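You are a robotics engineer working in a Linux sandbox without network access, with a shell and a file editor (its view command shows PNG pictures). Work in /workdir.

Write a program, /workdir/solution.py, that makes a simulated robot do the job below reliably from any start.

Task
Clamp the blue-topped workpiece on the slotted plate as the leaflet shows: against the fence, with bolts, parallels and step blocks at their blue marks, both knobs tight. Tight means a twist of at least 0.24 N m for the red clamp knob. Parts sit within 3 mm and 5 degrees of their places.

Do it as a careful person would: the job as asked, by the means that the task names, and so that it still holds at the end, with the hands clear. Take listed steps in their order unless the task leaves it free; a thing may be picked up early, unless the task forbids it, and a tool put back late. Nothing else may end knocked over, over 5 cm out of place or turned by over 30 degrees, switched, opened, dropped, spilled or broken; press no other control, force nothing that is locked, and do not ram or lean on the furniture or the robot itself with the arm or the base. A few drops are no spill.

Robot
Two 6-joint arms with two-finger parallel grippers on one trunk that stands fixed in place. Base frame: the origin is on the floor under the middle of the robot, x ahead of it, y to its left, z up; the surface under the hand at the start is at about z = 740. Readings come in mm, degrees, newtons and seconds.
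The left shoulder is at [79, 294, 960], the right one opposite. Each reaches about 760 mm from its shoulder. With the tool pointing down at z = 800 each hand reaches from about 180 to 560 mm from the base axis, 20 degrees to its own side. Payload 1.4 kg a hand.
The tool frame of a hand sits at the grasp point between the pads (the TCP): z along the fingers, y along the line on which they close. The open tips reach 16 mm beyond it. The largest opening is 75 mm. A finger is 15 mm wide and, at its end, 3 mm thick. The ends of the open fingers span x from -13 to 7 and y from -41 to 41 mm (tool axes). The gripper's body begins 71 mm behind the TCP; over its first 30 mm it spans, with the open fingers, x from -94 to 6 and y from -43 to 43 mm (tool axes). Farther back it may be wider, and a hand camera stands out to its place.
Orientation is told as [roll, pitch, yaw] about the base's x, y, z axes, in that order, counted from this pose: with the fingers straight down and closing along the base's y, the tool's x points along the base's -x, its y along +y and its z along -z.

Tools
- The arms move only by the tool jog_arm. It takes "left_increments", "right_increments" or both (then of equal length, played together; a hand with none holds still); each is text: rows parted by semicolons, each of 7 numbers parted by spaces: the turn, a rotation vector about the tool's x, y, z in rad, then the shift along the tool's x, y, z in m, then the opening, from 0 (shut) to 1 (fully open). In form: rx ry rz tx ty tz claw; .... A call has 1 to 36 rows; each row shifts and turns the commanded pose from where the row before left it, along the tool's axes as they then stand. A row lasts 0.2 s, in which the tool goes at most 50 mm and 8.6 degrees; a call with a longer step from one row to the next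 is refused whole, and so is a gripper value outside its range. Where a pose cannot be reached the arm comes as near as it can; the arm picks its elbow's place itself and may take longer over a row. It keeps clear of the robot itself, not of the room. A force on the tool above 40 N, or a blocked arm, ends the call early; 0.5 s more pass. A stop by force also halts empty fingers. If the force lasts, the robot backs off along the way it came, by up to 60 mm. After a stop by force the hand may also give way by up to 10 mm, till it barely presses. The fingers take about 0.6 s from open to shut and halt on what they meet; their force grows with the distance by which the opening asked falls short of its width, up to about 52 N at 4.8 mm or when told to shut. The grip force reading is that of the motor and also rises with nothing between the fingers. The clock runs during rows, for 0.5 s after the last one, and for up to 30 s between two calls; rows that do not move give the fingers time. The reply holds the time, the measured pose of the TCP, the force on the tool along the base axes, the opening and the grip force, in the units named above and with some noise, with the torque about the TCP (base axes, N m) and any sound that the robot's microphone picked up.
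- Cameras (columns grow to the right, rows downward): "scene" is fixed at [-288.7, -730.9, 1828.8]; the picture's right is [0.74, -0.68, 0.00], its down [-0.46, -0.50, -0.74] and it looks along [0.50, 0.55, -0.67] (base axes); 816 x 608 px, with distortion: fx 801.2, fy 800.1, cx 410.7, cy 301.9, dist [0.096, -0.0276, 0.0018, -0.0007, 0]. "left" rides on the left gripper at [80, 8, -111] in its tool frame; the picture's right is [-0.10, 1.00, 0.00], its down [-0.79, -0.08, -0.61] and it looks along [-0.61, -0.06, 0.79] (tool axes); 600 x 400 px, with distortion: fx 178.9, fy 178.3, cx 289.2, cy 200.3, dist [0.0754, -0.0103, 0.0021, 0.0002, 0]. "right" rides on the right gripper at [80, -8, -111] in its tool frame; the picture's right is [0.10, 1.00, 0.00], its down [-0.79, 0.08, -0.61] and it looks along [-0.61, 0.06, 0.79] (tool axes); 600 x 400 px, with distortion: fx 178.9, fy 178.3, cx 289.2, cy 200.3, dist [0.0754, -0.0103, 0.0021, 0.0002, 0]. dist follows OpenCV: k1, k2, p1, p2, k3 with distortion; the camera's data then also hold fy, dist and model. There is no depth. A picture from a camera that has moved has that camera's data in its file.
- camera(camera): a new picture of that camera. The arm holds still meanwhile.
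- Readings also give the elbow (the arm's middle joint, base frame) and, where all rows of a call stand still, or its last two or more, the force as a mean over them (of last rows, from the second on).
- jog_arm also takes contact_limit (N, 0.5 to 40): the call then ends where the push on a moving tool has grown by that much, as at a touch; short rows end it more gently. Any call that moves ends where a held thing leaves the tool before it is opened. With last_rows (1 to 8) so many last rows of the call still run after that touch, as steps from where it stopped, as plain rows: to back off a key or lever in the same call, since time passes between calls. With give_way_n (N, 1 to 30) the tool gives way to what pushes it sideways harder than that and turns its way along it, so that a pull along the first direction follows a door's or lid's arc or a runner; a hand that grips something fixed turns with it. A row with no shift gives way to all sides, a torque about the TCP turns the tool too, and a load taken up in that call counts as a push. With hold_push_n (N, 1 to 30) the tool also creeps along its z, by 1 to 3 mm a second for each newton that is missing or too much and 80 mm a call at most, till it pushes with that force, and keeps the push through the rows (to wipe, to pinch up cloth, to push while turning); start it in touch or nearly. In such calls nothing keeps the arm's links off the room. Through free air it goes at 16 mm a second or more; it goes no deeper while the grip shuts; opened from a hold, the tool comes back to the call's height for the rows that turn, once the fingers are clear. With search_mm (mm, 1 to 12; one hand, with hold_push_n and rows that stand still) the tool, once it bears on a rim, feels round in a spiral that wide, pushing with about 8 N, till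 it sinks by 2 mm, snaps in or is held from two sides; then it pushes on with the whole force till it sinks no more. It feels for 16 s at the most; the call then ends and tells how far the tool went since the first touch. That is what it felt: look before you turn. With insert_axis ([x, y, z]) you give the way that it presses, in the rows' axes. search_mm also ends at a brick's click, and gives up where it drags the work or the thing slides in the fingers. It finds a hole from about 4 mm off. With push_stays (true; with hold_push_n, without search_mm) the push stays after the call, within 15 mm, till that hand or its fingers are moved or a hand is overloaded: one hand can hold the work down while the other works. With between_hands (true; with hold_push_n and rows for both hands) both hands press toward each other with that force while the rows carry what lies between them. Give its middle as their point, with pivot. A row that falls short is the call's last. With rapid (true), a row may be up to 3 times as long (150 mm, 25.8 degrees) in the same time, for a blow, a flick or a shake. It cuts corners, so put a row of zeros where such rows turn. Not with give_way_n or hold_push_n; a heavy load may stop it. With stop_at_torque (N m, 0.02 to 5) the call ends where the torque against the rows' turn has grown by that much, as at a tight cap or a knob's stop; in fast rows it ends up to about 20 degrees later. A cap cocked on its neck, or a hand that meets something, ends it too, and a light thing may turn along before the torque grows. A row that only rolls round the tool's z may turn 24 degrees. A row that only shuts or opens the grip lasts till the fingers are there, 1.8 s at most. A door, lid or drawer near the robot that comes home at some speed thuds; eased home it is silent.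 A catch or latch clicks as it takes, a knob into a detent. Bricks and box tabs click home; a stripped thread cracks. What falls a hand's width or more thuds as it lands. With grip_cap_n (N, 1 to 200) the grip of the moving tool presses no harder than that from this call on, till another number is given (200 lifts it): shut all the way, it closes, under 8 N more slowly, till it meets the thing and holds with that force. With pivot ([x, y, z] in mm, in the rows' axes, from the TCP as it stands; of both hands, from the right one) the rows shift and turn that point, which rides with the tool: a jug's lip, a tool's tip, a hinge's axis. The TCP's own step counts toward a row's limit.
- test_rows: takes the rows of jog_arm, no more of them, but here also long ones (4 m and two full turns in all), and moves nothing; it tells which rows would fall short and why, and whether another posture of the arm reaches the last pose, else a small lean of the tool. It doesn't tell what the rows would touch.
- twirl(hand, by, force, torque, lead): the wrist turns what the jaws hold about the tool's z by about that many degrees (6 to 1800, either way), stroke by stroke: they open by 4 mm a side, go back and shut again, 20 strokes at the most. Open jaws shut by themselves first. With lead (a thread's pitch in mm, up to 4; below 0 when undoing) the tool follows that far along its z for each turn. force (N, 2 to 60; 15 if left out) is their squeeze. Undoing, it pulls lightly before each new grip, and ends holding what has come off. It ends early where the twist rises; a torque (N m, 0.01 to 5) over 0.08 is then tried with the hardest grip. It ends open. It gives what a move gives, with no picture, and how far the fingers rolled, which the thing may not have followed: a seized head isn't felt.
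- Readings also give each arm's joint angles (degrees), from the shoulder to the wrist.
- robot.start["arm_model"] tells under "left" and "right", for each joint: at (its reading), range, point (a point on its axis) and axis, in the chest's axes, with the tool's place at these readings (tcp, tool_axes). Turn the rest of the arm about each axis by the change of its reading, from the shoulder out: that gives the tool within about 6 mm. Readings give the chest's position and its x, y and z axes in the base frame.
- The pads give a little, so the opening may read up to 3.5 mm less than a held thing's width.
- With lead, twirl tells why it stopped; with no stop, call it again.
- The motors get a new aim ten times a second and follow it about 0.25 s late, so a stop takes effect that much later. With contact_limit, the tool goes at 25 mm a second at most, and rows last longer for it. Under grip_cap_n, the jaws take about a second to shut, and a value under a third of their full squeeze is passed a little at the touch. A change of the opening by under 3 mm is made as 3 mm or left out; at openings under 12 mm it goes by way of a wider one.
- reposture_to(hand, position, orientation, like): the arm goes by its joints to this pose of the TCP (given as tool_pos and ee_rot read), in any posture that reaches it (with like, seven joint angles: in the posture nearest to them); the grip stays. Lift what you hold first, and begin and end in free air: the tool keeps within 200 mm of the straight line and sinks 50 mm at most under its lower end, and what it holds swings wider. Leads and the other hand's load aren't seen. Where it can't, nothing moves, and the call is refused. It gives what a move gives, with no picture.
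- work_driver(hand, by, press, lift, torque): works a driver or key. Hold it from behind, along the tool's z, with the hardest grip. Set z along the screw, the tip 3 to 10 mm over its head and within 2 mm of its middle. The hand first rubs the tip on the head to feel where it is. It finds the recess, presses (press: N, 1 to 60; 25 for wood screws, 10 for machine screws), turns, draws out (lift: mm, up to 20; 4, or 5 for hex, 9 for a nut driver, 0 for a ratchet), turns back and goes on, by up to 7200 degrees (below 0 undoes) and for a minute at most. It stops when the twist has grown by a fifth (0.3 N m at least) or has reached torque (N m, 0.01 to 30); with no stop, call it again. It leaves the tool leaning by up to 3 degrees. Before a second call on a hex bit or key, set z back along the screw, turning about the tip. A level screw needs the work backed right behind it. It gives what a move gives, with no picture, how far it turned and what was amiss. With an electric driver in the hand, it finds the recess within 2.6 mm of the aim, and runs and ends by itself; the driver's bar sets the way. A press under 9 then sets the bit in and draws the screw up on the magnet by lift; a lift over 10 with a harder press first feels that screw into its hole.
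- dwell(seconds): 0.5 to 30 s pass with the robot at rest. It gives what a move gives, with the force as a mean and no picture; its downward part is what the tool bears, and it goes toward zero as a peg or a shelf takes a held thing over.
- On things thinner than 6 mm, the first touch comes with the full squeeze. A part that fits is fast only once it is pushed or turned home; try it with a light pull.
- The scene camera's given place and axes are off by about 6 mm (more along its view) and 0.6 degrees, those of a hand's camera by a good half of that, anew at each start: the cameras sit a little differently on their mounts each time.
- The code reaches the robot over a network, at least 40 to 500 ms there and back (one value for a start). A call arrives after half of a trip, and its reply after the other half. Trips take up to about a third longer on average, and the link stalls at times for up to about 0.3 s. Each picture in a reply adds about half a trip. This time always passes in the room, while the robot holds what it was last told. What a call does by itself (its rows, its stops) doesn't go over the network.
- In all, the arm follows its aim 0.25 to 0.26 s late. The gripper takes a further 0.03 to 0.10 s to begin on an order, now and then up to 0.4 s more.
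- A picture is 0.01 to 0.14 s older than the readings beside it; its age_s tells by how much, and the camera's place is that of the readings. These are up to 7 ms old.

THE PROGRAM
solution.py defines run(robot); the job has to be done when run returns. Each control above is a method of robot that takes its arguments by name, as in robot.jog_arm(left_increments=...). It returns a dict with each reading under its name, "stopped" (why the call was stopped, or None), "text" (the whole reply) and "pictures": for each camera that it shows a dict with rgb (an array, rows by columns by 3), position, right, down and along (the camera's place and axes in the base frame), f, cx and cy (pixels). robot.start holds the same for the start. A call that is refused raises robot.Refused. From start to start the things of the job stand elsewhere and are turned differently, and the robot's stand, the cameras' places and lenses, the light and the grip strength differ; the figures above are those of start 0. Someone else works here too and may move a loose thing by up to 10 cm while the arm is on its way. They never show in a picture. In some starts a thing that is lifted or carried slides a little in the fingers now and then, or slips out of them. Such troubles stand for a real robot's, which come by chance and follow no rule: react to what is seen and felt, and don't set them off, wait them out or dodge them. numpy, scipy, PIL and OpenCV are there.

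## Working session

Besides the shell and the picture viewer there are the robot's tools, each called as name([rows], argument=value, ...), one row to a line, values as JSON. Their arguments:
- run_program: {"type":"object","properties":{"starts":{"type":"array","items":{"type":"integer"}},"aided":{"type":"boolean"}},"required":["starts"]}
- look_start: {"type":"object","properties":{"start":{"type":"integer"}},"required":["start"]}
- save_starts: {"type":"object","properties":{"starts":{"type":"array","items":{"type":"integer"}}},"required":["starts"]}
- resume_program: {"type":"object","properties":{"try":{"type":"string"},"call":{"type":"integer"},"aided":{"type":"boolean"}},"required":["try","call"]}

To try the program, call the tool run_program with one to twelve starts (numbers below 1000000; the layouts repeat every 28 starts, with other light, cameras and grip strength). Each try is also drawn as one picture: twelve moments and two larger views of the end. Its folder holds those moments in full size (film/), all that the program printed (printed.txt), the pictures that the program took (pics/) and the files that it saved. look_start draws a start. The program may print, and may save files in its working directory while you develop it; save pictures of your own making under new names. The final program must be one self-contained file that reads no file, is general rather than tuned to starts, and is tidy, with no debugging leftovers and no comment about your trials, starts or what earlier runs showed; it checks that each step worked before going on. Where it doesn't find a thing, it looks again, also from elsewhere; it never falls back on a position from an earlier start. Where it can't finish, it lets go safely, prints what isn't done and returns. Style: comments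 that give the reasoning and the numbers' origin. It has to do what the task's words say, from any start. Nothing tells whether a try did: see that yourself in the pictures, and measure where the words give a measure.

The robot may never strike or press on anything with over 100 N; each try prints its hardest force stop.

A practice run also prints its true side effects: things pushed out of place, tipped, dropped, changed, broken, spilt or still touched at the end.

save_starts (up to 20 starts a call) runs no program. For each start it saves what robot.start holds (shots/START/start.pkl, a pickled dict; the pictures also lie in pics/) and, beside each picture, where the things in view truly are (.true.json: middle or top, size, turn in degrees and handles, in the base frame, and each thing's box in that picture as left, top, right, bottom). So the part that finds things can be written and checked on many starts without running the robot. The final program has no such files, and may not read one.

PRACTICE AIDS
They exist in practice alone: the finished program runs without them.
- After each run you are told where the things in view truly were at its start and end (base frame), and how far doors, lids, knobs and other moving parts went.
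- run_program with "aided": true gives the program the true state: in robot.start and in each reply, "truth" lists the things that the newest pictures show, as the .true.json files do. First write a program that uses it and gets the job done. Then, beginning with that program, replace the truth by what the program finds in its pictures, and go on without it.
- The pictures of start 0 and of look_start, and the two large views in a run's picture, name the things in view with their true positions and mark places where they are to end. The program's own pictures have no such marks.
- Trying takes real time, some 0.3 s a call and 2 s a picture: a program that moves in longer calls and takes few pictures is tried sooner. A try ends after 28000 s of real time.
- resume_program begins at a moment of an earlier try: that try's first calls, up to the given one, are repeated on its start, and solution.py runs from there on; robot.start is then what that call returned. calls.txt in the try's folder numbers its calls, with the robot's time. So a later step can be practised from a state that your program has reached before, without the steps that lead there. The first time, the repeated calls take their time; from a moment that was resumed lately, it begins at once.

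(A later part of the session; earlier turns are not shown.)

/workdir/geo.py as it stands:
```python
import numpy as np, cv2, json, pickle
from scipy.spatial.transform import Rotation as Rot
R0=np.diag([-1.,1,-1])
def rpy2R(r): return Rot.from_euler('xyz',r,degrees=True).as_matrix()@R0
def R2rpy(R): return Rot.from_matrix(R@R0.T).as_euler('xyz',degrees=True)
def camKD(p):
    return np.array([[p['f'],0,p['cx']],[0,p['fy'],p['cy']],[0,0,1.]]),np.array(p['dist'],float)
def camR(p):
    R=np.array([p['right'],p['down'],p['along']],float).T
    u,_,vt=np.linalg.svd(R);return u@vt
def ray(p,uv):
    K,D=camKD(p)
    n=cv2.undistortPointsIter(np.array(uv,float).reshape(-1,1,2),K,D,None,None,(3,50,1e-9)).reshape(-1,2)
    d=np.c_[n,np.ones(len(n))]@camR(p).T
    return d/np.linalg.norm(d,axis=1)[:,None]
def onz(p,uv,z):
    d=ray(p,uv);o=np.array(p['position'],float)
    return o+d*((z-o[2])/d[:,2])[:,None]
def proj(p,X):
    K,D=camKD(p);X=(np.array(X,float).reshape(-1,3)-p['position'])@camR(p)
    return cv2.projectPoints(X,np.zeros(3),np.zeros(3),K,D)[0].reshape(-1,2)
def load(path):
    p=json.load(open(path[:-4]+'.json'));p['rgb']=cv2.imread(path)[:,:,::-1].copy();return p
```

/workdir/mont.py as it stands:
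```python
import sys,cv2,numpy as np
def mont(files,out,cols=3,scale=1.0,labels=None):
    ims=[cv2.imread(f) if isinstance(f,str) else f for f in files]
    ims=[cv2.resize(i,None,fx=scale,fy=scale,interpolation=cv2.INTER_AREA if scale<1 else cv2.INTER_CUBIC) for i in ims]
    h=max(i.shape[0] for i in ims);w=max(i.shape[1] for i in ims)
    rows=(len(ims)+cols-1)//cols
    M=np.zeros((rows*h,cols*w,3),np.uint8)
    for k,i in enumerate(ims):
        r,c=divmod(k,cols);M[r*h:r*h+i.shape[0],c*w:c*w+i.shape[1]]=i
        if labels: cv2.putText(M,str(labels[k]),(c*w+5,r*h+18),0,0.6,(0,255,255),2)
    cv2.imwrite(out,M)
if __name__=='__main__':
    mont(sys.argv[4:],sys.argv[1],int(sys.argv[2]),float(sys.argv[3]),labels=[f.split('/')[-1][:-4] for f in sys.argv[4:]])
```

```bash
cd /workdir && cat src/80_planner.py; cat exp/log.py; cat exp/truth.py; cat resume.py sl.sh mis.sh; cat t_slide.py
```

```text
# ---------------------------------------------------------------- planning grasps

def on_finger(points, margin):
    """Which points (tool frame) lie within the finger's outline, seen along the closing axis."""
    x, z = points[..., X], points[..., Z]
    back = np.interp(z, [-72, -12, 8, FINGER_TIP], [-88, -29.5, -11, FINGER_END])
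    return (z < FINGER_TIP + margin) & (x < FINGER_FRONT + margin) & (x > back - margin)


@functools.cache
class Grasps:
    """The ways to hold a kind of part: tool poses in the part's frame, widths and costs."""

    CELL = 1.5
    PAD = (points := grid(np.arange(-30, 7, CELL), [0], np.arange(15.25, -8, -CELL)))[on_finger(points, 0)]

    def __init__(self, kind):
        found = [self.sample(kind, pinch, angle)
                 for pinch in kind.pinches for angle in np.arange(0, 360, 7.5)]
        self.tools, self.widths, self.costs = (np.concatenate(column) for column in zip(*found))

    def sample(self, kind, pinch, angle):
        """The grasps of a pair of faces whose fingers point one way."""
        corners = np.vstack([box(x0, x1, 0, 0, z0, z1) for x0, x1, z0, z1 in pinch.faces])
        local = apply(turn(Y, -angle), corners)
        low, size = local.min(0), np.ptp(local, axis=0)
        depths = np.unique(np.minimum([6, 9, 13, 18, 26, 36, 48, size[Z] - 1.2], size[Z] + 3))
        side = np.clip(size[X] / 2 - 5, 0, 21)
        aside = low[X] + size[X] / 2 + np.linspace(-side, side, 2 * round(side / 7) + 1)
        tools = np.array([turn(Y, angle) @ shift(x, 0, low[Z] + depth - FINGER_TIP) @ flip
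                          for x in aside for depth in depths for flip in turns(2)])
        pad = apply(tools, self.PAD)
        x, z = pad[..., X, None], pad[..., Z, None]
        x0, x1, z0, z1 = pinch.faces.T
        touch = ((x > x0) & (x < x1) & (z > z0) & (z < z1)).any(-1)
        area = touch.sum(1) * self.CELL ** 2 + 1e-6
        centre = (touch[..., None] * pad).sum(1) * self.CELL ** 2 / area[:, None]
        skin = apply(inv(pinch.frame), kind.skin)
        lever = norm((centre - skin.mean(0))[:, ::2], axis=1)
        # The part must stay out of the palm, and its wider places away from the fingers.
        held = apply(inv(tools), skin)
        wider = abs(skin[:, Y]) > pinch.width / 2 + 0.3
        fits = (held[..., Z].min(1) > -52) & ~on_finger(held[:, wider], 1.5).any(1) & (area > 20)
        costs = 50 / np.minimum(area, 160) + lever / 18 + pinch.width ** 2 / 9000
        return pinch.frame @ tools[fits], np.full(fits.sum(), pinch.width), costs[fits]


class Stop:
    """Somewhere a part is taken from or brought to, with what each grasp costs there.

    `poses` are equally good poses of the part. From each it must also be able to make the
    `moves` (motions in the world frame). Tilting the fingers by `tilt` degrees costs one unit.
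    With `closing`, they have to close along that world axis.
    """

    SPARE = 3.5  # mm between a pad and the part as the fingers come and go

    def __init__(self, rig, kind, poses, relief, moves=(), tilt=40, toll=0, closing=None):
        self.rig, self.kind, self.poses, self.relief = rig, kind, poses, relief
        self.grasps = Grasps(kind)
        self.moves = [np.eye(4), *moves]
        tools = poses[:, None] @ self.grasps.tools
        # With a level closing axis the fingers can come and go straight down and up.
        sound = (tools[..., Z, Z] < -0.36) & (abs(tools[..., Z, Y]) < 0.3)
        if closing is not None:
            sound &= abs(tools[..., closing, Y]) > 0.9
        sound[sound] = (tools[sound][:, Z] @ HAND_OUTLINE.T).min(1) > TABLE
        tools = tools[sound]
        lean = np.degrees(np.arccos(-tools[:, Z, Z].clip(-1, 1)))
        self.costs = np.full((2,) + sound.shape, np.inf)
        for costs, arm in zip(self.costs, rig.arms):
            reach = comfort(arm.joints(np.array([*self.moves, shift(z=35)])[:, None] @ tools))
            costs[sound] = reach.max(0) + (lean / tilt) ** 2 + toll
        self.checked = ~np.isfinite(self.costs).any(0)

    def check(self, grasps):
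        """Add the cost of tight room to these grasps; that is too slow to do for all."""
        i, j = np.nonzero(~self.checked[:, grasps])
        j = grasps[j]
        self.checked[i, j] = True
        tools = self.poses[i] @ self.grasps.tools[j]
        opening = np.minimum(self.grasps.widths[j] + 2 * self.SPARE, MAX_OPENING)
        room = np.min([self.relief.hand_room(move @ tools, opening, 0.7) for move in self.moves], 0)
        tips = FINGER_SKIN[::12] + opening[:, None, None] * [0, 0.5, 0]
        litter = self.rig.bench.in_litter(apply(tools, np.hstack([tips, tips * [1, -1, 1]])))
        self.costs[:, i, j] += np.where(room < 0, np.inf, 2.5 / (room.clip(0) + 1) + litter / 4)

    def pose_for(self, arm, grasp):
        return self.poses[self.costs[arm, :, grasp].argmin()]


class Move:
    """The first move on the cheapest way from `origin` to `target`, by way of other stops if
    that pays. Room is checked only along the way that looks best, until that way stands."""

    def __init__(self, origin, target, others=()):
        stops, grasps, self.kind = [target, *others, origin], origin.grasps, origin.kind
        unchecked = True
        while unchecked:
            unchecked = False
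            visit = np.array([stop.costs.min(1).ravel() for stop in stops])
            # The cost from each stop to the target; four moves bring any part upright and there.
            onward = np.r_[0, np.full(len(others) + 1, np.inf)]
            for _ in range(4):
                arrive = (visit + onward[:, None])[:-1]
                leave = visit + np.tile(grasps.costs, 2) + arrive.min(0)
                onward[1:] = leave[1:].min(1)
            self.cost, here = onward[-1], len(stops) - 1
            if np.isinf(self.cost):
                return
            while here:
                best = np.argsort(leave[here])[:120]
                there, (arm, grasp) = arrive[:, best[0]].argmin(), divmod(best[0], len(grasps.costs))
                if stops[here] is origin:
                    self.arm, self.target = origin.rig.arms[arm], stops[there]
                    self.width, self.hold = grasps.widths[grasp], inv(grasps.tools[grasp])
                    self.start, self.end = origin.pose_for(arm, grasp), self.target.pose_for(arm, grasp)
                for stop in (stops[here], stops[there]):
                    if not stop.checked[:, grasp].all():
                        unchecked = True
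                        stop.check(np.unique(best[np.isfinite(leave[here, best])] % len(grasps.costs)))
                here = there

    def feasible(self):
        if np.isinf(self.cost):
            raise Mishap(f"neither arm has a way to take a {self.kind.name} as it is needed")
        return self


def table_spots(rig, kind, point, but=()):
    """Free spots of the table: three where both arms reach best, and one near a point."""
    spots, room = rig.bench.free_spots(kind, but)
    far = np.max([norm((spots - arm.shoulder)[:, :2], axis=1) for arm in rig.arms], 0)
    chosen = []
    for distance in (far, far, far, norm(spots - point, axis=1)):
        cost = distance / 60 - np.minimum(room, 70) / 15
        cost += sum(10 * (norm(spots - spot, axis=1) < 70) for spot in chosen)
        chosen.append(spots[cost.argmin()])
    return chosen


def table_stops(rig, thing, relief):
    kind, stops = thing.kind, []
    spots = table_spots(rig, kind, thing.middle, [thing])
    # An upright part is left so; any other may have to be turned over step by step.
    upright = (thing.pose @ kind.symmetry)[:, Z, Z].max() > 0.9
    for rest in kind.rests[:1 if upright else None]:
        alike = ((rest @ kind.symmetry @ inv(rest))[:, Z, Z] > 0.99).sum()
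        stops += [Stop(rig, kind, shift(*spot) @ turn(Z, heading) @ rest @ kind.symmetry, relief,
                       toll=kind.middle(rest)[Z] / 40)
                  for spot in spots for heading in np.arange(0, 360 / alike, 30)]
    return stops


def plan(rig, thing, target):
    """The next move of a thing towards the target: straight there, or to a spot on the table."""
    kind, relief = thing.kind, target.relief
    origin = Stop(rig, kind, thing.pose @ kind.symmetry, relief)
    move = Move(origin, target)
    if move.cost < 6:
        return move
    others = table_stops(rig, thing, relief)
    move = Move(origin, target, others)
    # At the very edge of reach it is taken askew, and swings into line as the fingers close.
    for skew in (12, 24, 36):
        if np.isfinite(move.cost):
            break
        turned = about(thing.middle, turn(Z, [skew, -skew])) @ thing.pose
        origin = Stop(rig, kind, (turned[:, None] @ kind.symmetry).reshape(-1, 4, 4), relief)
        move = Move(origin, target, others)
    return move.feasible()
import pickle, builtins, time as _time, traceback, functools
_f=open('dbg.txt','w')
np.set_printoptions(precision=2,suppress=True,linewidth=220)
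def dbg(*a): builtins.print(*a,file=_f,flush=True)
SNAPS=[];_n=[0];TRUTH={};CALLS=[0];NOW=[0.]
class Spy:
    """counts calls, keeps truth"""
    def __init__(s,r): s._r=r;s.start=r.start;s.Refused=r.Refused;s._note(r.start)
    def _note(s,rep):
        NOW[0]=rep.get('time_s',NOW[0])
        if rep.get('truth'): TRUTH['last']=rep['truth']
        for t in rep.get('truth') or []: TRUTH[t['name'],tuple(t['centre'])]=t
    def __getattr__(s,n):
        if n.startswith('_'): raise AttributeError(n)
        f=getattr(s._r,n)
        def g(**kw):
            CALLS[0]+=1;rep=f(**kw);s._note(rep);return rep
        return g
_pic=Arm.picture
def _picture(self):
    _n[0]+=1;return _pic(self)
Arm.picture=_picture
_snap=Rig.snap
def _snapw(self,arm,**kw):
    v=_snap(self,arm,**kw);v.n=_n[0]
    SNAPS.append(dict(n=_n[0],call=CALLS[0],name=arm.name,pose=v.pose,tool=arm.tool,opening=arm.opening,base=arm.model.base(),q=arm.q,play=arm.play,locked=v.locked,hold=arm.hold,brown=arm.brown.copy(),load=arm.load and arm.load.kind.name,things=[(t.kind.name,t.pose) for t in self.bench.things],fixtures={n:self.bench.fixtures.get(s) for n,s in(('board',BOARD),('leaflet',LEAFLET))},truth=TRUTH.get('last')))
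    dbg('    snap',_n[0],arm.name[0],'t=%.0f'%NOW[0],'plate n=%d s=%.2f'%(v.plate.count,v.plate.support),untwist(v.plate.pose).round(1) if v.locked else 'UNLOCKED')
    return v
Rig.snap=_snapw
def dump(**kw): pickle.dump(dict(snaps=SNAPS,truth=[v for k,v in TRUTH.items() if k!='last'],**kw),open('log.pkl','wb'))
_send=Arm.send
def _sendw(self,commands,**kw):
    try: _send(self,commands,**kw)
    except Mishap as e: dbg('  !! MISHAP',e,self.q);raise
    extra=[l for l in self.reply['text'].split('\n') if not l.startswith(('left_','right_','time_s','chest','left joints allow','right joints allow')) and l.strip()]
    if extra or abs(self.q-commands[-1]).max()>4: dbg('  !! send',self.name,(self.q-commands[-1]),self.q,extra,self.reply[self.name+'_force'],'t=%.0f'%NOW[0])
Arm.send=_sendw
def P6(p): return 'None' if p is None else '(%.1f %.1f %.1f yaw %.1f tilt %.1f)'%(*p[:3,3],np.degrees(np.arctan2(p[1,0],p[0,0])),np.degrees(np.arccos(np.clip(p[2,2],-1,1))))
def vs_truth(rig,thing,pose=None):
    pose=thing.pose if pose is None else pose
    if pose is None or 'last' not in TRUTH: return ''
    T=[t for t in true_things(TRUTH['last'],plate_origin(rig.arms[0].model.base())) if t.kind is thing.kind]
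    if not T: return 'truth?'
    m=thing.kind.middle(pose);t=min(T,key=lambda t:norm(t.middle-m))
    return 'err %s yaw %.0f%s'%((m-t.middle).round(1),thing.kind.gap(t.pose,pose)[5],' T%d'%t.tilt if t.tilt else '')
_sightings=Scout.sightings
def _sightingsw(self,views,kind,*a,**k):
    S=_sightings(self,views,kind,*a,**k);dbg('   sightings',kind.name,[v.n for v in views][-3:],' | '.join('%.2f+%.2f %s'%(s.contrast,s.fit.support,s.middle.round()) for s in S[:4]));return S
Scout.sightings=_sightingsw
_inspect=Scout.inspect
def _inspectw(self,t,*a):
    _inspect(self,t,*a);dbg('  inspect',t.kind.name,P6(t.pose),vs_truth(self.rig,t),'cpu %.0f'%_time.process_time())
Scout.inspect=_inspectw
LOGQ=[]
def _wrap(cls,name,after,before=None):
    f=getattr(cls,name)
    def g(self,*a,**k):
        if before: before(self,*a,**k)
        r=f(self,*a,**k);after(self,r,*a,**k);return r
    setattr(cls,name,g)
_wrap(Arm,'send',lambda s,r,*a,**k:LOGQ.append((NOW[0],s.side,*s.command,*s.q,*s.reply[s.name+'_force'],*s.reply[s.name+'_wrist_torque'],s.opening,s.reply[s.name+'_gripper_force'])))
_c0=[0]
def _b(s,*a,**k): _c0[0]=CALLS[0]
_wrap(Arm,'settle',lambda s,r,goal,slack,point,*a,**k:dbg('     settle',CALLS[0]-_c0[0],s.miss(goal,point),a),_b)
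_wrap(Arm,'grip',lambda s,r,o:dbg('     grip %.1f -> %.1f'%(o,s.opening)))
def _tb(s,t,*a,**k): s._p=t.pose
_wrap(Handler,'track',lambda s,r,t,*a:dbg('   track',t.kind.name,P6(t.pose),'moved',t.kind.gap(s._p,t.pose).round(1),vs_truth(s.rig,t)),_tb)
_S=Sighting.__init__
def _Sw(self,views,*a,**k):
    _S(self,views,*a,**k)
    if len(views)==1 and sys._getframe(1).f_code.co_name=='track': dbg('     sight c=%.2f s=%.2f n=%d'%(self.contrast,self.fit.support,self.fit.count))
import sys
Sighting.__init__=_Sw
_wrap(Handler,'fit_load',lambda s,f,arm,v,sp:(lambda g:dbg('     load s=%.2f n=%d'%(f.support,f.count),untwist(inv(arm.tool)@f.pose@inv(arm.hold)).round(1),'d2=%.0f'%(g@f.information@g)))(untwist(inv(arm.tool@arm.hold)@f.pose)))
_wrap(Handler,'see_load',lambda s,r,arm,**k:dbg('   see_load','SLID' if r else '',P6(arm.tool@arm.hold),vs_truth(s.rig,arm.load,arm.tool@arm.hold)))
_wrap(Handler,'approach',lambda s,r,arm,pose,*a,**k:dbg('  approach ->%.1f'%r,P6(arm.tool@arm.hold),'F',arm.reply[arm.name+'_force']))
def _pk(s,t,m):
    tl=m.start@inv(m.hold);dbg(' pick',t.kind.name,m.arm.name,'cost %.1f w %.0f'%(m.cost,m.width),'tilt %.0f'%np.degrees(np.arccos(-tl[2,2])),'q',m.arm.joints(tl).round(),'hold',untwist(m.hold).round(),'to',P6(m.end))
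_wrap(Handler,'straddle',lambda *a:None,_pk)
_wrap(Handler,'push',lambda s,r,arm,*a,**k:dbg('  push short',r.round(1),P6(arm.tool@arm.hold)))
_wrap(Scout,'review',lambda s,r,T,*a,**k:[dbg('  review',t.kind.name,P6(t.pose),vs_truth(s.rig,t)) for t in T])
_wrap(Job,'do',lambda s,r,kind,end,*a:dbg('DONE',kind.name,end,P6(s.placed[kind,end].pose),'call',CALLS[0],'t=%.0f cpu %.0f'%(NOW[0],_time.process_time())),lambda s,kind,end,*a:dbg('STEP',kind.name,end))
_wrap(Winder,'swing',lambda s,r,a,b,free:free or dbg('   wind %d'%b,'miss',s.arm.miss(s.tool(b),Handler.PAD_MIDDLE).round(1),'F',s.arm.reply[s.arm.name+'_force'],'T',s.arm.reply[s.arm.name+'_wrist_torque'],'w',s.arm.opening))
def print(*a):
    dbg('PRINT',*a,'t=%.0f'%NOW[0])
    if not a[0].startswith('Mishap'): builtins.print(*a)
CHECK={};RESUME=None
FIX=dict(plate=PLATE,board=BOARD,leaflet=LEAFLET,beam=BEAM,tall=TALL_ZONE,lz=LEAFLET_ZONE);FIXN={v:k for k,v in FIX.items()}
def save_state(job,name):
    b=job.bench
    CHECK[name]=dict(call=CALLS[0],n=_n[0],arms=[dict({k:v for k,v in vars(a).items() if k in('q','play','command','lead','bias','claw','brown','width')},state=a.model.state,cov=a.model.covariance) for a in job.rig.arms],
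      things=[t.pose for t in b.things],placed={(k.name,e):b.things.index(t) for (k,e),t in job.placed.items()},litter=np.packbits(b.litter),fixtures={FIXN[s]:p for s,p in b.fixtures.items() if s in FIXN},zones={FIXN[s]:p for s,p in b.zones.items() if s in FIXN})
    CHECK[name]=pickle.loads(pickle.dumps(CHECK[name]));pickle.dump(CHECK,open('check.pkl','wb'))
def load_state(job,S):
    b=job.bench;K={k.name:k for k in Bench.PARTS}
    for a,s in zip(job.rig.arms,S['arms']):
        a.model.state=s.pop('state');a.model.covariance=s.pop('cov');vars(a).update(s)
    for t,p in zip(b.things,S['things']): t.pose=p
    job.placed.update({(K[k],e):b.things[i] for (k,e),i in S['placed'].items()})
    b.litter=np.unpackbits(S['litter'])[:b.litter.size].reshape(b.litter.shape)>0
    b.fixtures={FIX[k]:p for k,p in S['fixtures'].items()};b.zones={FIX[k]:p for k,p in S['zones'].items()};b.begun=True;CALLS[0]=S['call']
_do=Job.do
def _dow(self,kind,end,*a):
    if (kind,end) in self.placed: self.placed[kind,end].goal=a[0];return
    save_state(self,'%s%d'%(kind.name,end));_do(self,kind,end,*a);save_state(self,'last')
Job.do=_dow
def run(robot):
    job=Job(Spy(robot))
    if RESUME: load_state(job,pickle.loads(RESUME));job.scout.survey=lambda:None
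    try: job.run()
    except Exception: dbg(traceback.format_exc());builtins.print(traceback.format_exc()[-100:])
    finally: dump(q=np.array(LOGQ))
NAMES={'blue-topped workpiece':WORKPIECE,'short parallel':PARALLEL,'tall step block':BLOCK,'strap clamp':STRAP,'stop fence':FENCE,'slot bolt':BOLT,'thick washer':WASHER,'red clamp knob':KNOB}
def plate_origin(base):
    o=inv(base)[:3,3];return np.array([round(o[0]/50)*50,round((o[1]-40)/50)*50+40,740-TABLE])
def true_things(truth,origin):
    out=[]
    for t in truth:
        if t['name'] in NAMES:
            k=NAMES[t['name']];th=Thing(k,shift(*(np.array(t['centre'])-origin))@turn(Z,t['yaw'])@shift(*-k.solid.middle));th.tilt=t.get('tilt',0);out.append(th)
    return out
# usage: resume.py RUN CHECKPOINT [dev files]  -> builds solution.py that goes on from there; prints the call number
import sys,pickle,subprocess
C=pickle.load(open(f'/workdir/runs/{sys.argv[1]}/check.pkl','rb'))
if sys.argv[2] not in C: sys.exit(list(C))
S=C[sys.argv[2]];open('/workdir/tmp/resume_state.py','w').write('RESUME=%r\n'%pickle.dumps(S))
subprocess.run(['python','build.py','exp/truth.py','exp/log.py',*sys.argv[3:],'tmp/resume_state.py']);print('call',S['call'])
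#!/bin/bash
# short log: sl.sh run
grep -E "^(STEP|DONE|PRINT| pick|  approach|  push|  review|  !!|Traceback|[A-Za-z<>_.]*(Error|Mishap))|SLID" /workdir/runs/$1/dbg.txt | grep -v ^STEP | cut -c1-${2:-150}
#!/bin/bash
# mis.sh run pattern [lines] : log lines before each matching mishap
grep -vE "^     (load|grip)|!! send|^    snap" /workdir/runs/$1/dbg.txt | grep -B${3:-8} "PRINT.*$2" | cut -c1-${4:-140}
from dev import *
exec(open('exp/truth.py').read())
PM=np.array([0,0,8.]);pad=shift(*PM)
def episodes(runs):
  for run in runs:
    L,get=runviews(run);prev=None;E=[]
    for s in L['snaps']:
        if s['load'] and s.get('truth'):
            if prev!=s['n']-1: E.append([])
            E[-1].append(s);prev=s['n']
    for e in E:
        k=KIND[e[0]['load']];V=[]
        for s in e[:5]:
            v=get(s['n']);w=min((p.width for p in k.pinches),key=lambda w:abs(w-1.4-s['opening']))
            v.blockers=hand_blockers(s['tool'],w+0.4)
            v.others=[(PLATE,np.eye(4))]+[(KIND[n].solid,p) for n,p in s['things'] if p is not None]
            T=[t for t in true_things(s['truth'],plate_origin(s['base'])) if t.kind is k]
            m=k.middle(s['tool']@s['hold']);v.true=min(T,key=lambda t:norm(t.middle-m)) if T else None
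            if v.true is not None and norm(v.true.middle-m)<25: V.append(v)
        if V: yield run,k,e[0]['hold'],V
def fit(v,k,hold,M):
    basis=jacobian(lambda x: pad@twist(M@x)@inv(pad)@hold,np.zeros(M.shape[1]))
    return Fit([v],k.solid,v.info['tool']@hold,basis,v.others)
TIGHT=np.diag([0.7,0.4,0.5,1,1,1.5])
def old(v,k,hold,fresh):
    f=fit(v,k,hold,TIGHT);l=fit(v,k,hold,np.diag([2,.5,4,1.5,6,4.]))
    if l.support*l.count>1.12*f.support*f.count+4: f=l
    return f
def mk(down,rot,ratio,add,tight=TIGHT):
  def new(v,k,hold,fresh):
    g=-v.info['tool'][Z,:3]*[1,0,1]
    f=fit(v,k,hold,tight);l=fit(v,k,hold,np.c_[tight,np.r_[down*g,0,0,0],[0,0,0,0,rot,0]])
    if l.support*l.count>ratio*f.support*f.count+add: f=l
    return f
  return new
def none(v,k,hold,fresh): return fit(v,k,hold,TIGHT)
def evaluate(E,name,alg,show=2.2):
    errs=[];tl=[];bad=[]
    for run,k,hold,V in E:
        for i,v in enumerate(V):
            f=alg(v,k,hold,i==0);tool=v.info['tool'];gap=untwist(inv(tool@hold)@f.pose)
            if i==0 or gap@f.information@gap>25: hold=inv(tool)@f.pose
            e=k.middle(tool@hold)-v.true.middle
            up=(tool@hold@k.symmetry)[:,2,2];t=abs(np.degrees(np.arccos(up.clip(-1,1)))-v.true.tilt).min()
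        errs.append(e);tl.append(t)
        if abs(e).max()>show or t>3: bad.append('%s:%d %s %s T%.0f'%(run[1:3]+run[9:],V[0].n,k.name[:5],e.round(1),t))
    errs=np.array(errs);print(name,len(errs),'rms',np.sqrt((errs**2).mean(0)).round(2),'tilt %.2f'%np.sqrt(np.mean(np.square(tl))),' | '.join(bad),flush=True)
if __name__=='__main__':
    E=list(episodes(sys.argv[1:]))
    evaluate(E,'old',old);evaluate(E,'tight',none)
    for a in((3,3,1.12,4),(3,1.5,1.12,4),(3,3,1.25,4),(3,2,1.0,0)): evaluate(E,str(a),mk(*a))
    evaluate(E,'tt',mk(3,2,1.12,4,np.diag([.5,.3,.3,.6,.7,1.])))
```

```bash
cd /workdir && for s in 7 3 12 16; do echo == $s; grep -E "^PRINT" runs/025_start$s/dbg.txt | cut -c1-110; done; ./mis.sh 025_start12 "did not get down" 9 | head -40; ./mis.sh 025_start16 "did not get down" 9 | head -40
```

```text
== 7
PRINT Mishap: a step block is not where it was expected. t=638
PRINT Mishap: the fingers did not get down round a step block. t=691
PRINT Mishap: a step block is 3.0 mm off its place. t=758
PRINT Mishap: a washer is not where it was expected. t=1104
PRINT Mishap: a washer is not where it was expected. t=1184
PRINT Mishap: the right arm was stopped (stopped in row 22 (right hand): the held thing left the tool; the com
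PRINT Mishap: a washer is not where it was expected. t=1417
PRINT Mishap: a washer was not found. t=1559
PRINT Mishap: a washer was not found. t=1750
PRINT Mishap: the right arm was stopped (stopped in row 10 (right hand): the held thing left the tool; the com
PRINT Stopping: a washer could not be put in its place. t=1801
PRINT Not done: washer not placed, knob not placed, knob not placed. t=1806
== 3
PRINT Mishap: a bolt met something before it was down. t=164
PRINT Mishap: a fence does not go all the way down. t=427
PRINT Mishap: a workpiece is 2.2 mm off its place. t=746
PRINT Mishap: a strap is not where it was expected. t=1091
PRINT Mishap: a knob is not where it was expected. t=1382
PRINT Mishap: a knob is not where it was expected. t=1412
PRINT Mishap: a knob is not where it was expected. t=1442
PRINT Mishap: a knob is not where it was expected. t=1471
PRINT Mishap: a knob is not where it was expected. t=1502
PRINT Mishap: a knob is not where it was expected. t=1531
PRINT Stopping: a knob could not be put in its place. t=1531
PRINT Not done: knob not placed, knob not placed. t=1539
== 12
PRINT Mishap: the right arm was stopped (stopped in row 7 (right hand): the held thing left the tool; the comm
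PRINT Mishap: a parallel met something before it was down. t=771
PRINT Mishap: the right arm was stopped (stopped in row 2 (right hand): the arm was blocked; the commanded pos
PRINT Mishap: the right arm fell short of its aim. t=1170
PRINT Mishap: the right arm was stopped (stopped in row 10 (right hand): the arm was blocked (hand on somethin
PRINT Mishap: the right arm was stopped (stopped in row 9 (right hand): the arm was blocked (hand on something
PRINT Mishap: the right arm was stopped (stopped in row 9 (right hand): the arm was blocked (hand on something
PRINT Mishap: the right arm fell short of its aim. t=1196
PRINT Stopping: a step block could not be put in its place. t=1196
PRINT Not done: step block not placed, step block not placed, strap not placed, strap not placed, washer not p
== 16
PRINT Mishap: a parallel met something before it was down. t=531
PRINT Mishap: a step block is 2.0 mm off its place. t=860
PRINT Mishap: a step block met something before it was down. t=974
PRINT Mishap: the left arm fell short of its aim. t=984
PRINT Mishap: the left arm fell short of its aim. t=992
PRINT Mishap: the left arm fell short of its aim. t=1001
PRINT Mishap: the left arm fell short of its aim. t=1009
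PRINT Mishap: the left arm fell short of its aim. t=1018
PRINT Stopping: a step block could not be put in its place. t=1018
PRINT Not done: step block not placed, strap not placed, strap not placed, washer not placed, washer not place
```

```bash
cd /workdir && cat ql.py dev.py sv.py
```

```text
# ql.py run t0 t1 : fingertip position (approx, by the nearest snap's calibration), joint lag, force, torque
from dev import *
L=pickle.load(open(f'/workdir/runs/{sys.argv[1]}/log.pkl','rb'));Q=L['q']
T=[float(l.split()[1]) for l in open(f'/workdir/runs/{sys.argv[1]}/calls.txt')]
for r in Q[(Q[:,0]>=float(sys.argv[2]))&(Q[:,0]<=float(sys.argv[3]))]:
    side=int(r[1]);s=min((s for s in L['snaps'] if (s['name']=='left')==(side>0)),key=lambda s:abs(s['q']-r[8:14]).max()+abs(T[min(s['call'],len(T))-1]-r[0])/50)
    m=Calibration(side);m.state[:6]=untwist(s['base']@m.ROUGH_PLATE);m.state[6:12]=backward(inv(s['base'])@s['tool'],side)-s['q']-m.error(s['q'],0,m.state*np.r_[np.ones(6),np.zeros(6),np.ones(21)])
    t=m.tool(r[8:14]);c=m.tool(r[2:8])
    print('%.0f'%r[0],'tip',(t@[0,0,16,1])[:3].round(1),'lag',(r[2:8]-r[8:14]).round(1),'F',r[14:17].round(0),'T',r[17:20],'w %.1f f %.0f'%tuple(r[20:22]))
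import glob,pickle,json,time,sys
exec(compile(''.join(open(f).read() for f in sorted(glob.glob('/workdir/src/*.py'))),'src','exec'))
from geo import load
from mont import mont
np.set_printoptions(precision=2,suppress=True,linewidth=200)
def draw(view,items,crop=None,k=4,others=(),raw=False):
    """items: [(shape,pose)]; returns BGR crop around the first item"""
    P=[]
    for shape,pose in items:
        rows,out=shape.edges(apply(inv(pose),view.eye[None])[0]);p=apply(pose,rows[:,:3]);s=view.sees(p,others);P.append((view.project(p[s]),out[s]))
    if crop is None or np.isscalar(crop):
        u=P[0][0] if len(P[0][0]) else np.array([[300,200.]]);c=(u.min(0)+u.max(0))/2;r=crop or max(30,(u.max(0)-u.min(0)).max()/2+12)
        k=k if crop else 200/r;crop=(c[0]-r,c[1]-r,c[0]+r,c[1]+r)
    M=np.array([[k,0,-crop[0]*k],[0,k,-crop[1]*k]],float)
    im=cv2.warpAffine(view.rgb,M,(int((crop[2]-crop[0])*k),int((crop[3]-crop[1])*k)),flags=cv2.INTER_CUBIC).clip(0,255)
    im=(255*(im/255)**.75).astype('u1')[:,:,::-1].copy()
    if not raw:
      for u,out in P:
        for x,o in zip(u*k+M[:,2],out): cv2.circle(im,tuple(int(v*16) for v in x),12,(0,255,0) if o else (0,255,255),-1,cv2.LINE_AA,4)
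    return im
def runviews(run):
    L=pickle.load(open(f'/workdir/runs/{run}/log.pkl','rb'))
    files=sorted((f for f in glob.glob(f'/workdir/runs/{run}/pics/*.png') if not f.split('/')[-1].startswith('000_')),key=lambda f:int(f.split('/')[-1].split('_')[0]))
    S={s['n']:s for s in L['snaps']}
    def get(n):
        s=S[n];v=View(load(files[n-1]),s['pose'],hand_blockers(s['tool'],s['opening']),s.get('brown',0));v.n=n;v.info=s;v.file=files[n-1];return v
    return L,get
def zoom(v,p,half,out=400,up=True):
    """virtual upright pinhole view centred on world point p, covering +-half mm"""
    z=unit(p-v.eye);x=unit(np.cross(z,[0,0,1.]));y=np.cross(z,x);g=(np.arange(out)-out/2+.5)/out*2*half
    P=p+g[None,:,None]*x+g[:,None,None]*y
    im=cv2.remap(v.rgb,v.project(P).astype('f4'),None,cv2.INTER_CUBIC).clip(0,255)
    def to(Q):
        d=Q-v.eye;d=d/(d@z)[:,None]*((p-v.eye)@z);return np.c_[d@x,d@y]/(2*half)*out+out/2-.5
    return (255*(im/255)**.75).astype('u1')[:,:,::-1].copy(),to
def over(v,p,half,items,out=400,others=()):
    im,to=zoom(v,p,half,out)
    for shape,pose in items:
        rows,o=shape.edges(apply(inv(pose),v.eye[None])[0]);P=apply(pose,rows[:,:3]);s=v.sees(P,others)
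        for x,k in zip(to(P[s]),o[s]): cv2.circle(im,tuple(int(a*16) for a in x),14,(0,255,0) if k else (0,255,255),-1,cv2.LINE_AA,4)
    return im
def plane(v,o,ex,ey,rx,ry,k=10,tick=5):
    """rectify onto the plane o+a*ex+b*ey (b up), with ticks"""
    a=np.arange(rx[0],rx[1],1/k)+.5/k;b=np.arange(ry[1],ry[0],-1/k)-.5/k
    P=np.array(o,float)+a[None,:,None]*np.array(ex,float)+b[:,None,None]*np.array(ey,float)
    im=cv2.remap(v.rgb,v.project(P).astype('f4'),None,cv2.INTER_CUBIC).clip(0,255)
    im=(255*(im/255)**.6).astype('u1')[:,:,::-1].copy()
    for x in np.arange(np.ceil(rx[0]/tick)*tick,rx[1],tick):
        for y in np.arange(np.ceil(ry[0]/tick)*tick,ry[1],tick):
            c=(int((x-rx[0])*k),int((ry[1]-y)*k));cv2.drawMarker(im,c,(0,255,255) if x and y else (0,0,255),cv2.MARKER_CROSS,5,1)
        if x%(2*tick)==0: cv2.putText(im,'%g'%x,(int((x-rx[0])*k)-6,im.shape[0]-3),0,.4,(0,255,0),1)
    for y in np.arange(np.ceil(ry[0]/tick)*tick,ry[1],tick): cv2.putText(im,'%g'%y,(0,int((ry[1]-y)*k)+4),0,.4,(0,255,0),1)
    return im

KIND={k.name:k for k in Bench.PARTS}
def tile(ims,cols,name='tmp/t.png'):
    h=max(i.shape[0] for i in ims);w=max(i.shape[1] for i in ims);rows=-(-len(ims)//cols);o=np.zeros((rows*h,cols*w,3),'u1')
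    for k,i in enumerate(ims): o[k//cols*h:k//cols*h+i.shape[0],k%cols*w:k%cols*w+i.shape[1]]=i
    cv2.imwrite('/workdir/'+name,o)
def label(im,t): cv2.putText(im,str(t),(4,14),0,.5,(255,255,0),1);return im
def full(v): return label((255*(v.rgb/255)**.75).astype('u1')[:,:,::-1].copy(),v.n)
# usage: sv.py run half what n...   what: kind name (zoom on the nearest known thing/load), overlays all known things
from dev import *
run,half,what=sys.argv[1],float(sys.argv[2]),sys.argv[3]
L,get=runviews(run);ims=[]
for n in map(int,sys.argv[4:]):
    v=get(n);s=v.info;items=[(KIND[k].solid,p) for k,p in s['things'] if p is not None]
    if s['load']: items.append((KIND[s['load']].solid,s['tool']@s['hold']))
    c=[KIND[k].middle(p) for k,p in s['things'] if p is not None and k.startswith(what)]
    if what=='load': p=KIND[s['load']].middle(s['tool']@s['hold'])
    elif what=='tcp': p=s['tool'][:3,3]
    elif ',' in what: p=np.array(eval(what),float)
    else: p=min(c,key=lambda m:norm(m-s['tool'][:3,3]))
    if half==0: ims.append(full(v));continue
    ims+=[label(zoom(v,p,half,380)[0],n),over(v,p,half,items,380,items)]
tile(ims,4 if half else 3)
```

```bash
cd /workdir && ./mis.sh 025_start7 "did not get down" 9 150; python ql.py 025_start7 676 691; ./mis.sh 025_start7 "step block is 3.0" 16 150; grep "sight c" runs/025_start*/dbg.txt | awk '{split($3,a,"=");split($4,b,"=");print a[2]+b[2]}' | sort -n | awk '{a[NR]=$1}END{for(i=1;i<=30;i++)printf "%s ",a[i];print NR}'
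```

```text
   sightings strap [120, 121] 0.52+0.24 [191. 308. -25.]
  inspect step block (178.3 306.3 -30.5 yaw 5.7 tilt 0.1) err [-0.7  0.3  0. ] yaw -0 cpu 51
 pick step block left cost 3.8 w 27 tilt 23 q [ -2.  71.  39.  69.  69. -87.] hold [   9.   -9.   37. -115. -115.   23.] to (0.0 78.2 0.0 yaw 90.0 til
     sight c=0.80 s=0.65 n=153
   track step block (179.2 304.7 -30.5 yaw 5.9 tilt 0.1) moved [ 0.7 -1.6 -0.1 -0.   0.   0.3] err [ 0.1 -1.3 -0. ] yaw -0
     sight c=0.65 s=0.67 n=141
   track step block (179.7 304.1 -30.5 yaw 5.3 tilt 0.1) moved [ 0.5 -0.6  0.   0.   0.  -0.6] err [ 0.7 -1.8 -0. ] yaw -1
     settle 1 [ 1.02 -0.99  0.81  0.23  0.15 -0.69] ()
     settle 7 [-2.02 -0.49 -4.77  0.4   0.73  0.05] ()
PRINT Mishap: the fingers did not get down round a step block. t=691
679 tip [190.6 306.1  27.9] lag [-0.4  0.8 -0.3  0.3 -0.5 -0.5] F [-11.  -1.   0.] T [ 0.02 -0.04  0.06] w 43.8 f 0
680 tip [183.3 305.7  11.9] lag [-0.4 -0.3 -0.6  0.2 -0.4  0. ] F [ 8.  0. -1.] T [ 0.06  0.06 -0.01] w 43.8 f 0
682 tip [187.7 305.9  19.8] lag [-0.3 -0.4 -1.3  0.5 -0.5 -0.5] F [-1. -1. -1.] T [ 0.04 -0.03  0.03] w 43.8 f 0
684 tip [191.2 303.6  -0.7] lag [-0.1  1.2 -0.2 -0.   0.2 -0.5] F [-2.  0.  2.] T [0.02 0.07 0.04] w 43.8 f 0
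684 tip [189.2 304.   -9.9] lag [-0.   0.8  0.1  0.1 -0.2 -0.3] F [-10.  -2.   1.] T [0.06 0.02 0.05] w 43.8 f 0
686 tip [186.8 304.2  -6. ] lag [ 0.  -0.3  1.  -0.7 -0.4 -0.3] F [-8.  0.  1.] T [ 0.06 -0.04  0.02] w 43.8 f 0
687 tip [186.7 303.2 -13.6] lag [-0.1  0.8 -0.6  0.1 -0.5 -0.4] F [ 4. -0.  1.] T [0.05 0.07 0.04] w 43.8 f 0
688 tip [186.7 302.1 -13. ] lag [-0.1 -0.5 -0.7  0.1 -0.4  0. ] F [-3. -0. -2.] T [ 0.01 -0.03 -0.02] w 43.8 f 0
689 tip [188.8 303.4  -9.9] lag [ 0.1 -0.2 -1.4  0.8 -0.3  0.1] F [-1.  0. -1.] T [ 0.03 -0.07 -0.01] w 43.8 f 0
690 tip [187.7 302.8  -6.9] lag [ 0.   0.2 -2.   1.5  0.3  0.1] F [10.  1. -0.] T [-0.02  0.   -0.02] w 43.8 f 0
691 tip [190.5 302.9  -3.1] lag [ 0.1  0.2 -1.1  0.4  0.4  0.1] F [ 2.  0. -1.] T [-0.07  0.02 -0.03] w 43.8 f 0
     settle 6 [-0.66 -0.01  0.23  0.4   0.02 -0.03] ()
   see_load  (175.6 303.2 3.7 yaw 5.1 tilt 0.8) err [ 1.  -2.8 -0.8] yaw -1 T1
   see_load  (-5.3 77.8 72.8 yaw 89.7 tilt 1.1) err [ 1.2 -0.2 -0.7] yaw -0 T1
  push short [ 0.7  2.3 -0. ] (-4.7 75.9 7.0 yaw 90.0 tilt 0.4)
   see_load  (-2.6 76.9 0.7 yaw 89.7 tilt 0.4) err [ 1.5 -0.2 -0.8] yaw -0 T1
     settle 3 [-0.93 -0.2  -0.9  -0.61  0.33  0.02] ()
   see_load  (0.4 78.9 0.7 yaw 90.0 tilt 0.7) err [ 1.3 -0.4 -0.8] yaw -1 T1
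     settle 1 [-0.82 -0.03 -0.65 -0.57  0.29 -0.03] ()
   see_load  (0.3 78.7 0.6 yaw 90.0 tilt 0.7) err [ 2.2 -0.5 -0.9] yaw -1 T1
     settle 1 [-0.8  -0.11 -0.55 -0.57  0.28 -0.1 ] ()
   see_load  (0.3 78.7 0.5 yaw 90.1 tilt 0.6) err [ 2.2 -0.5 -1. ] yaw -1 T1
     settle 4 [ 0.47  0.47 -0.08 -0.31 -0.04 -0.48] ()
  approach ->-0.5 (-0.8 77.9 -0.5 yaw 90.5 tilt 0.4) F [-1.3, 1.5, 0.4]
     sight c=0.79 s=0.54 n=131
   track step block (-3.1 78.4 -0.0 yaw 91.3 tilt 0.0) moved [ 0.4  2.3 -0.   0.  -0.   1.3] err [-0.1  0.4  0.5] yaw 0
  review step block (-3.0 78.5 -0.0 yaw 90.9 tilt 0.0) err [-0.   0.5  0.5] yaw -0
PRINT Mishap: a step block is 3.0 mm off its place. t=758
0 0 0.51 0.58 0.58 0.6 0.6 0.61 0.62 0.63 0.64 0.73 0.8 0.83 0.83 0.86 0.88 0.88 0.89 0.9 0.9 0.92 0.92 0.94 0.97 0.97 0.99 1 1 1.01 182
```

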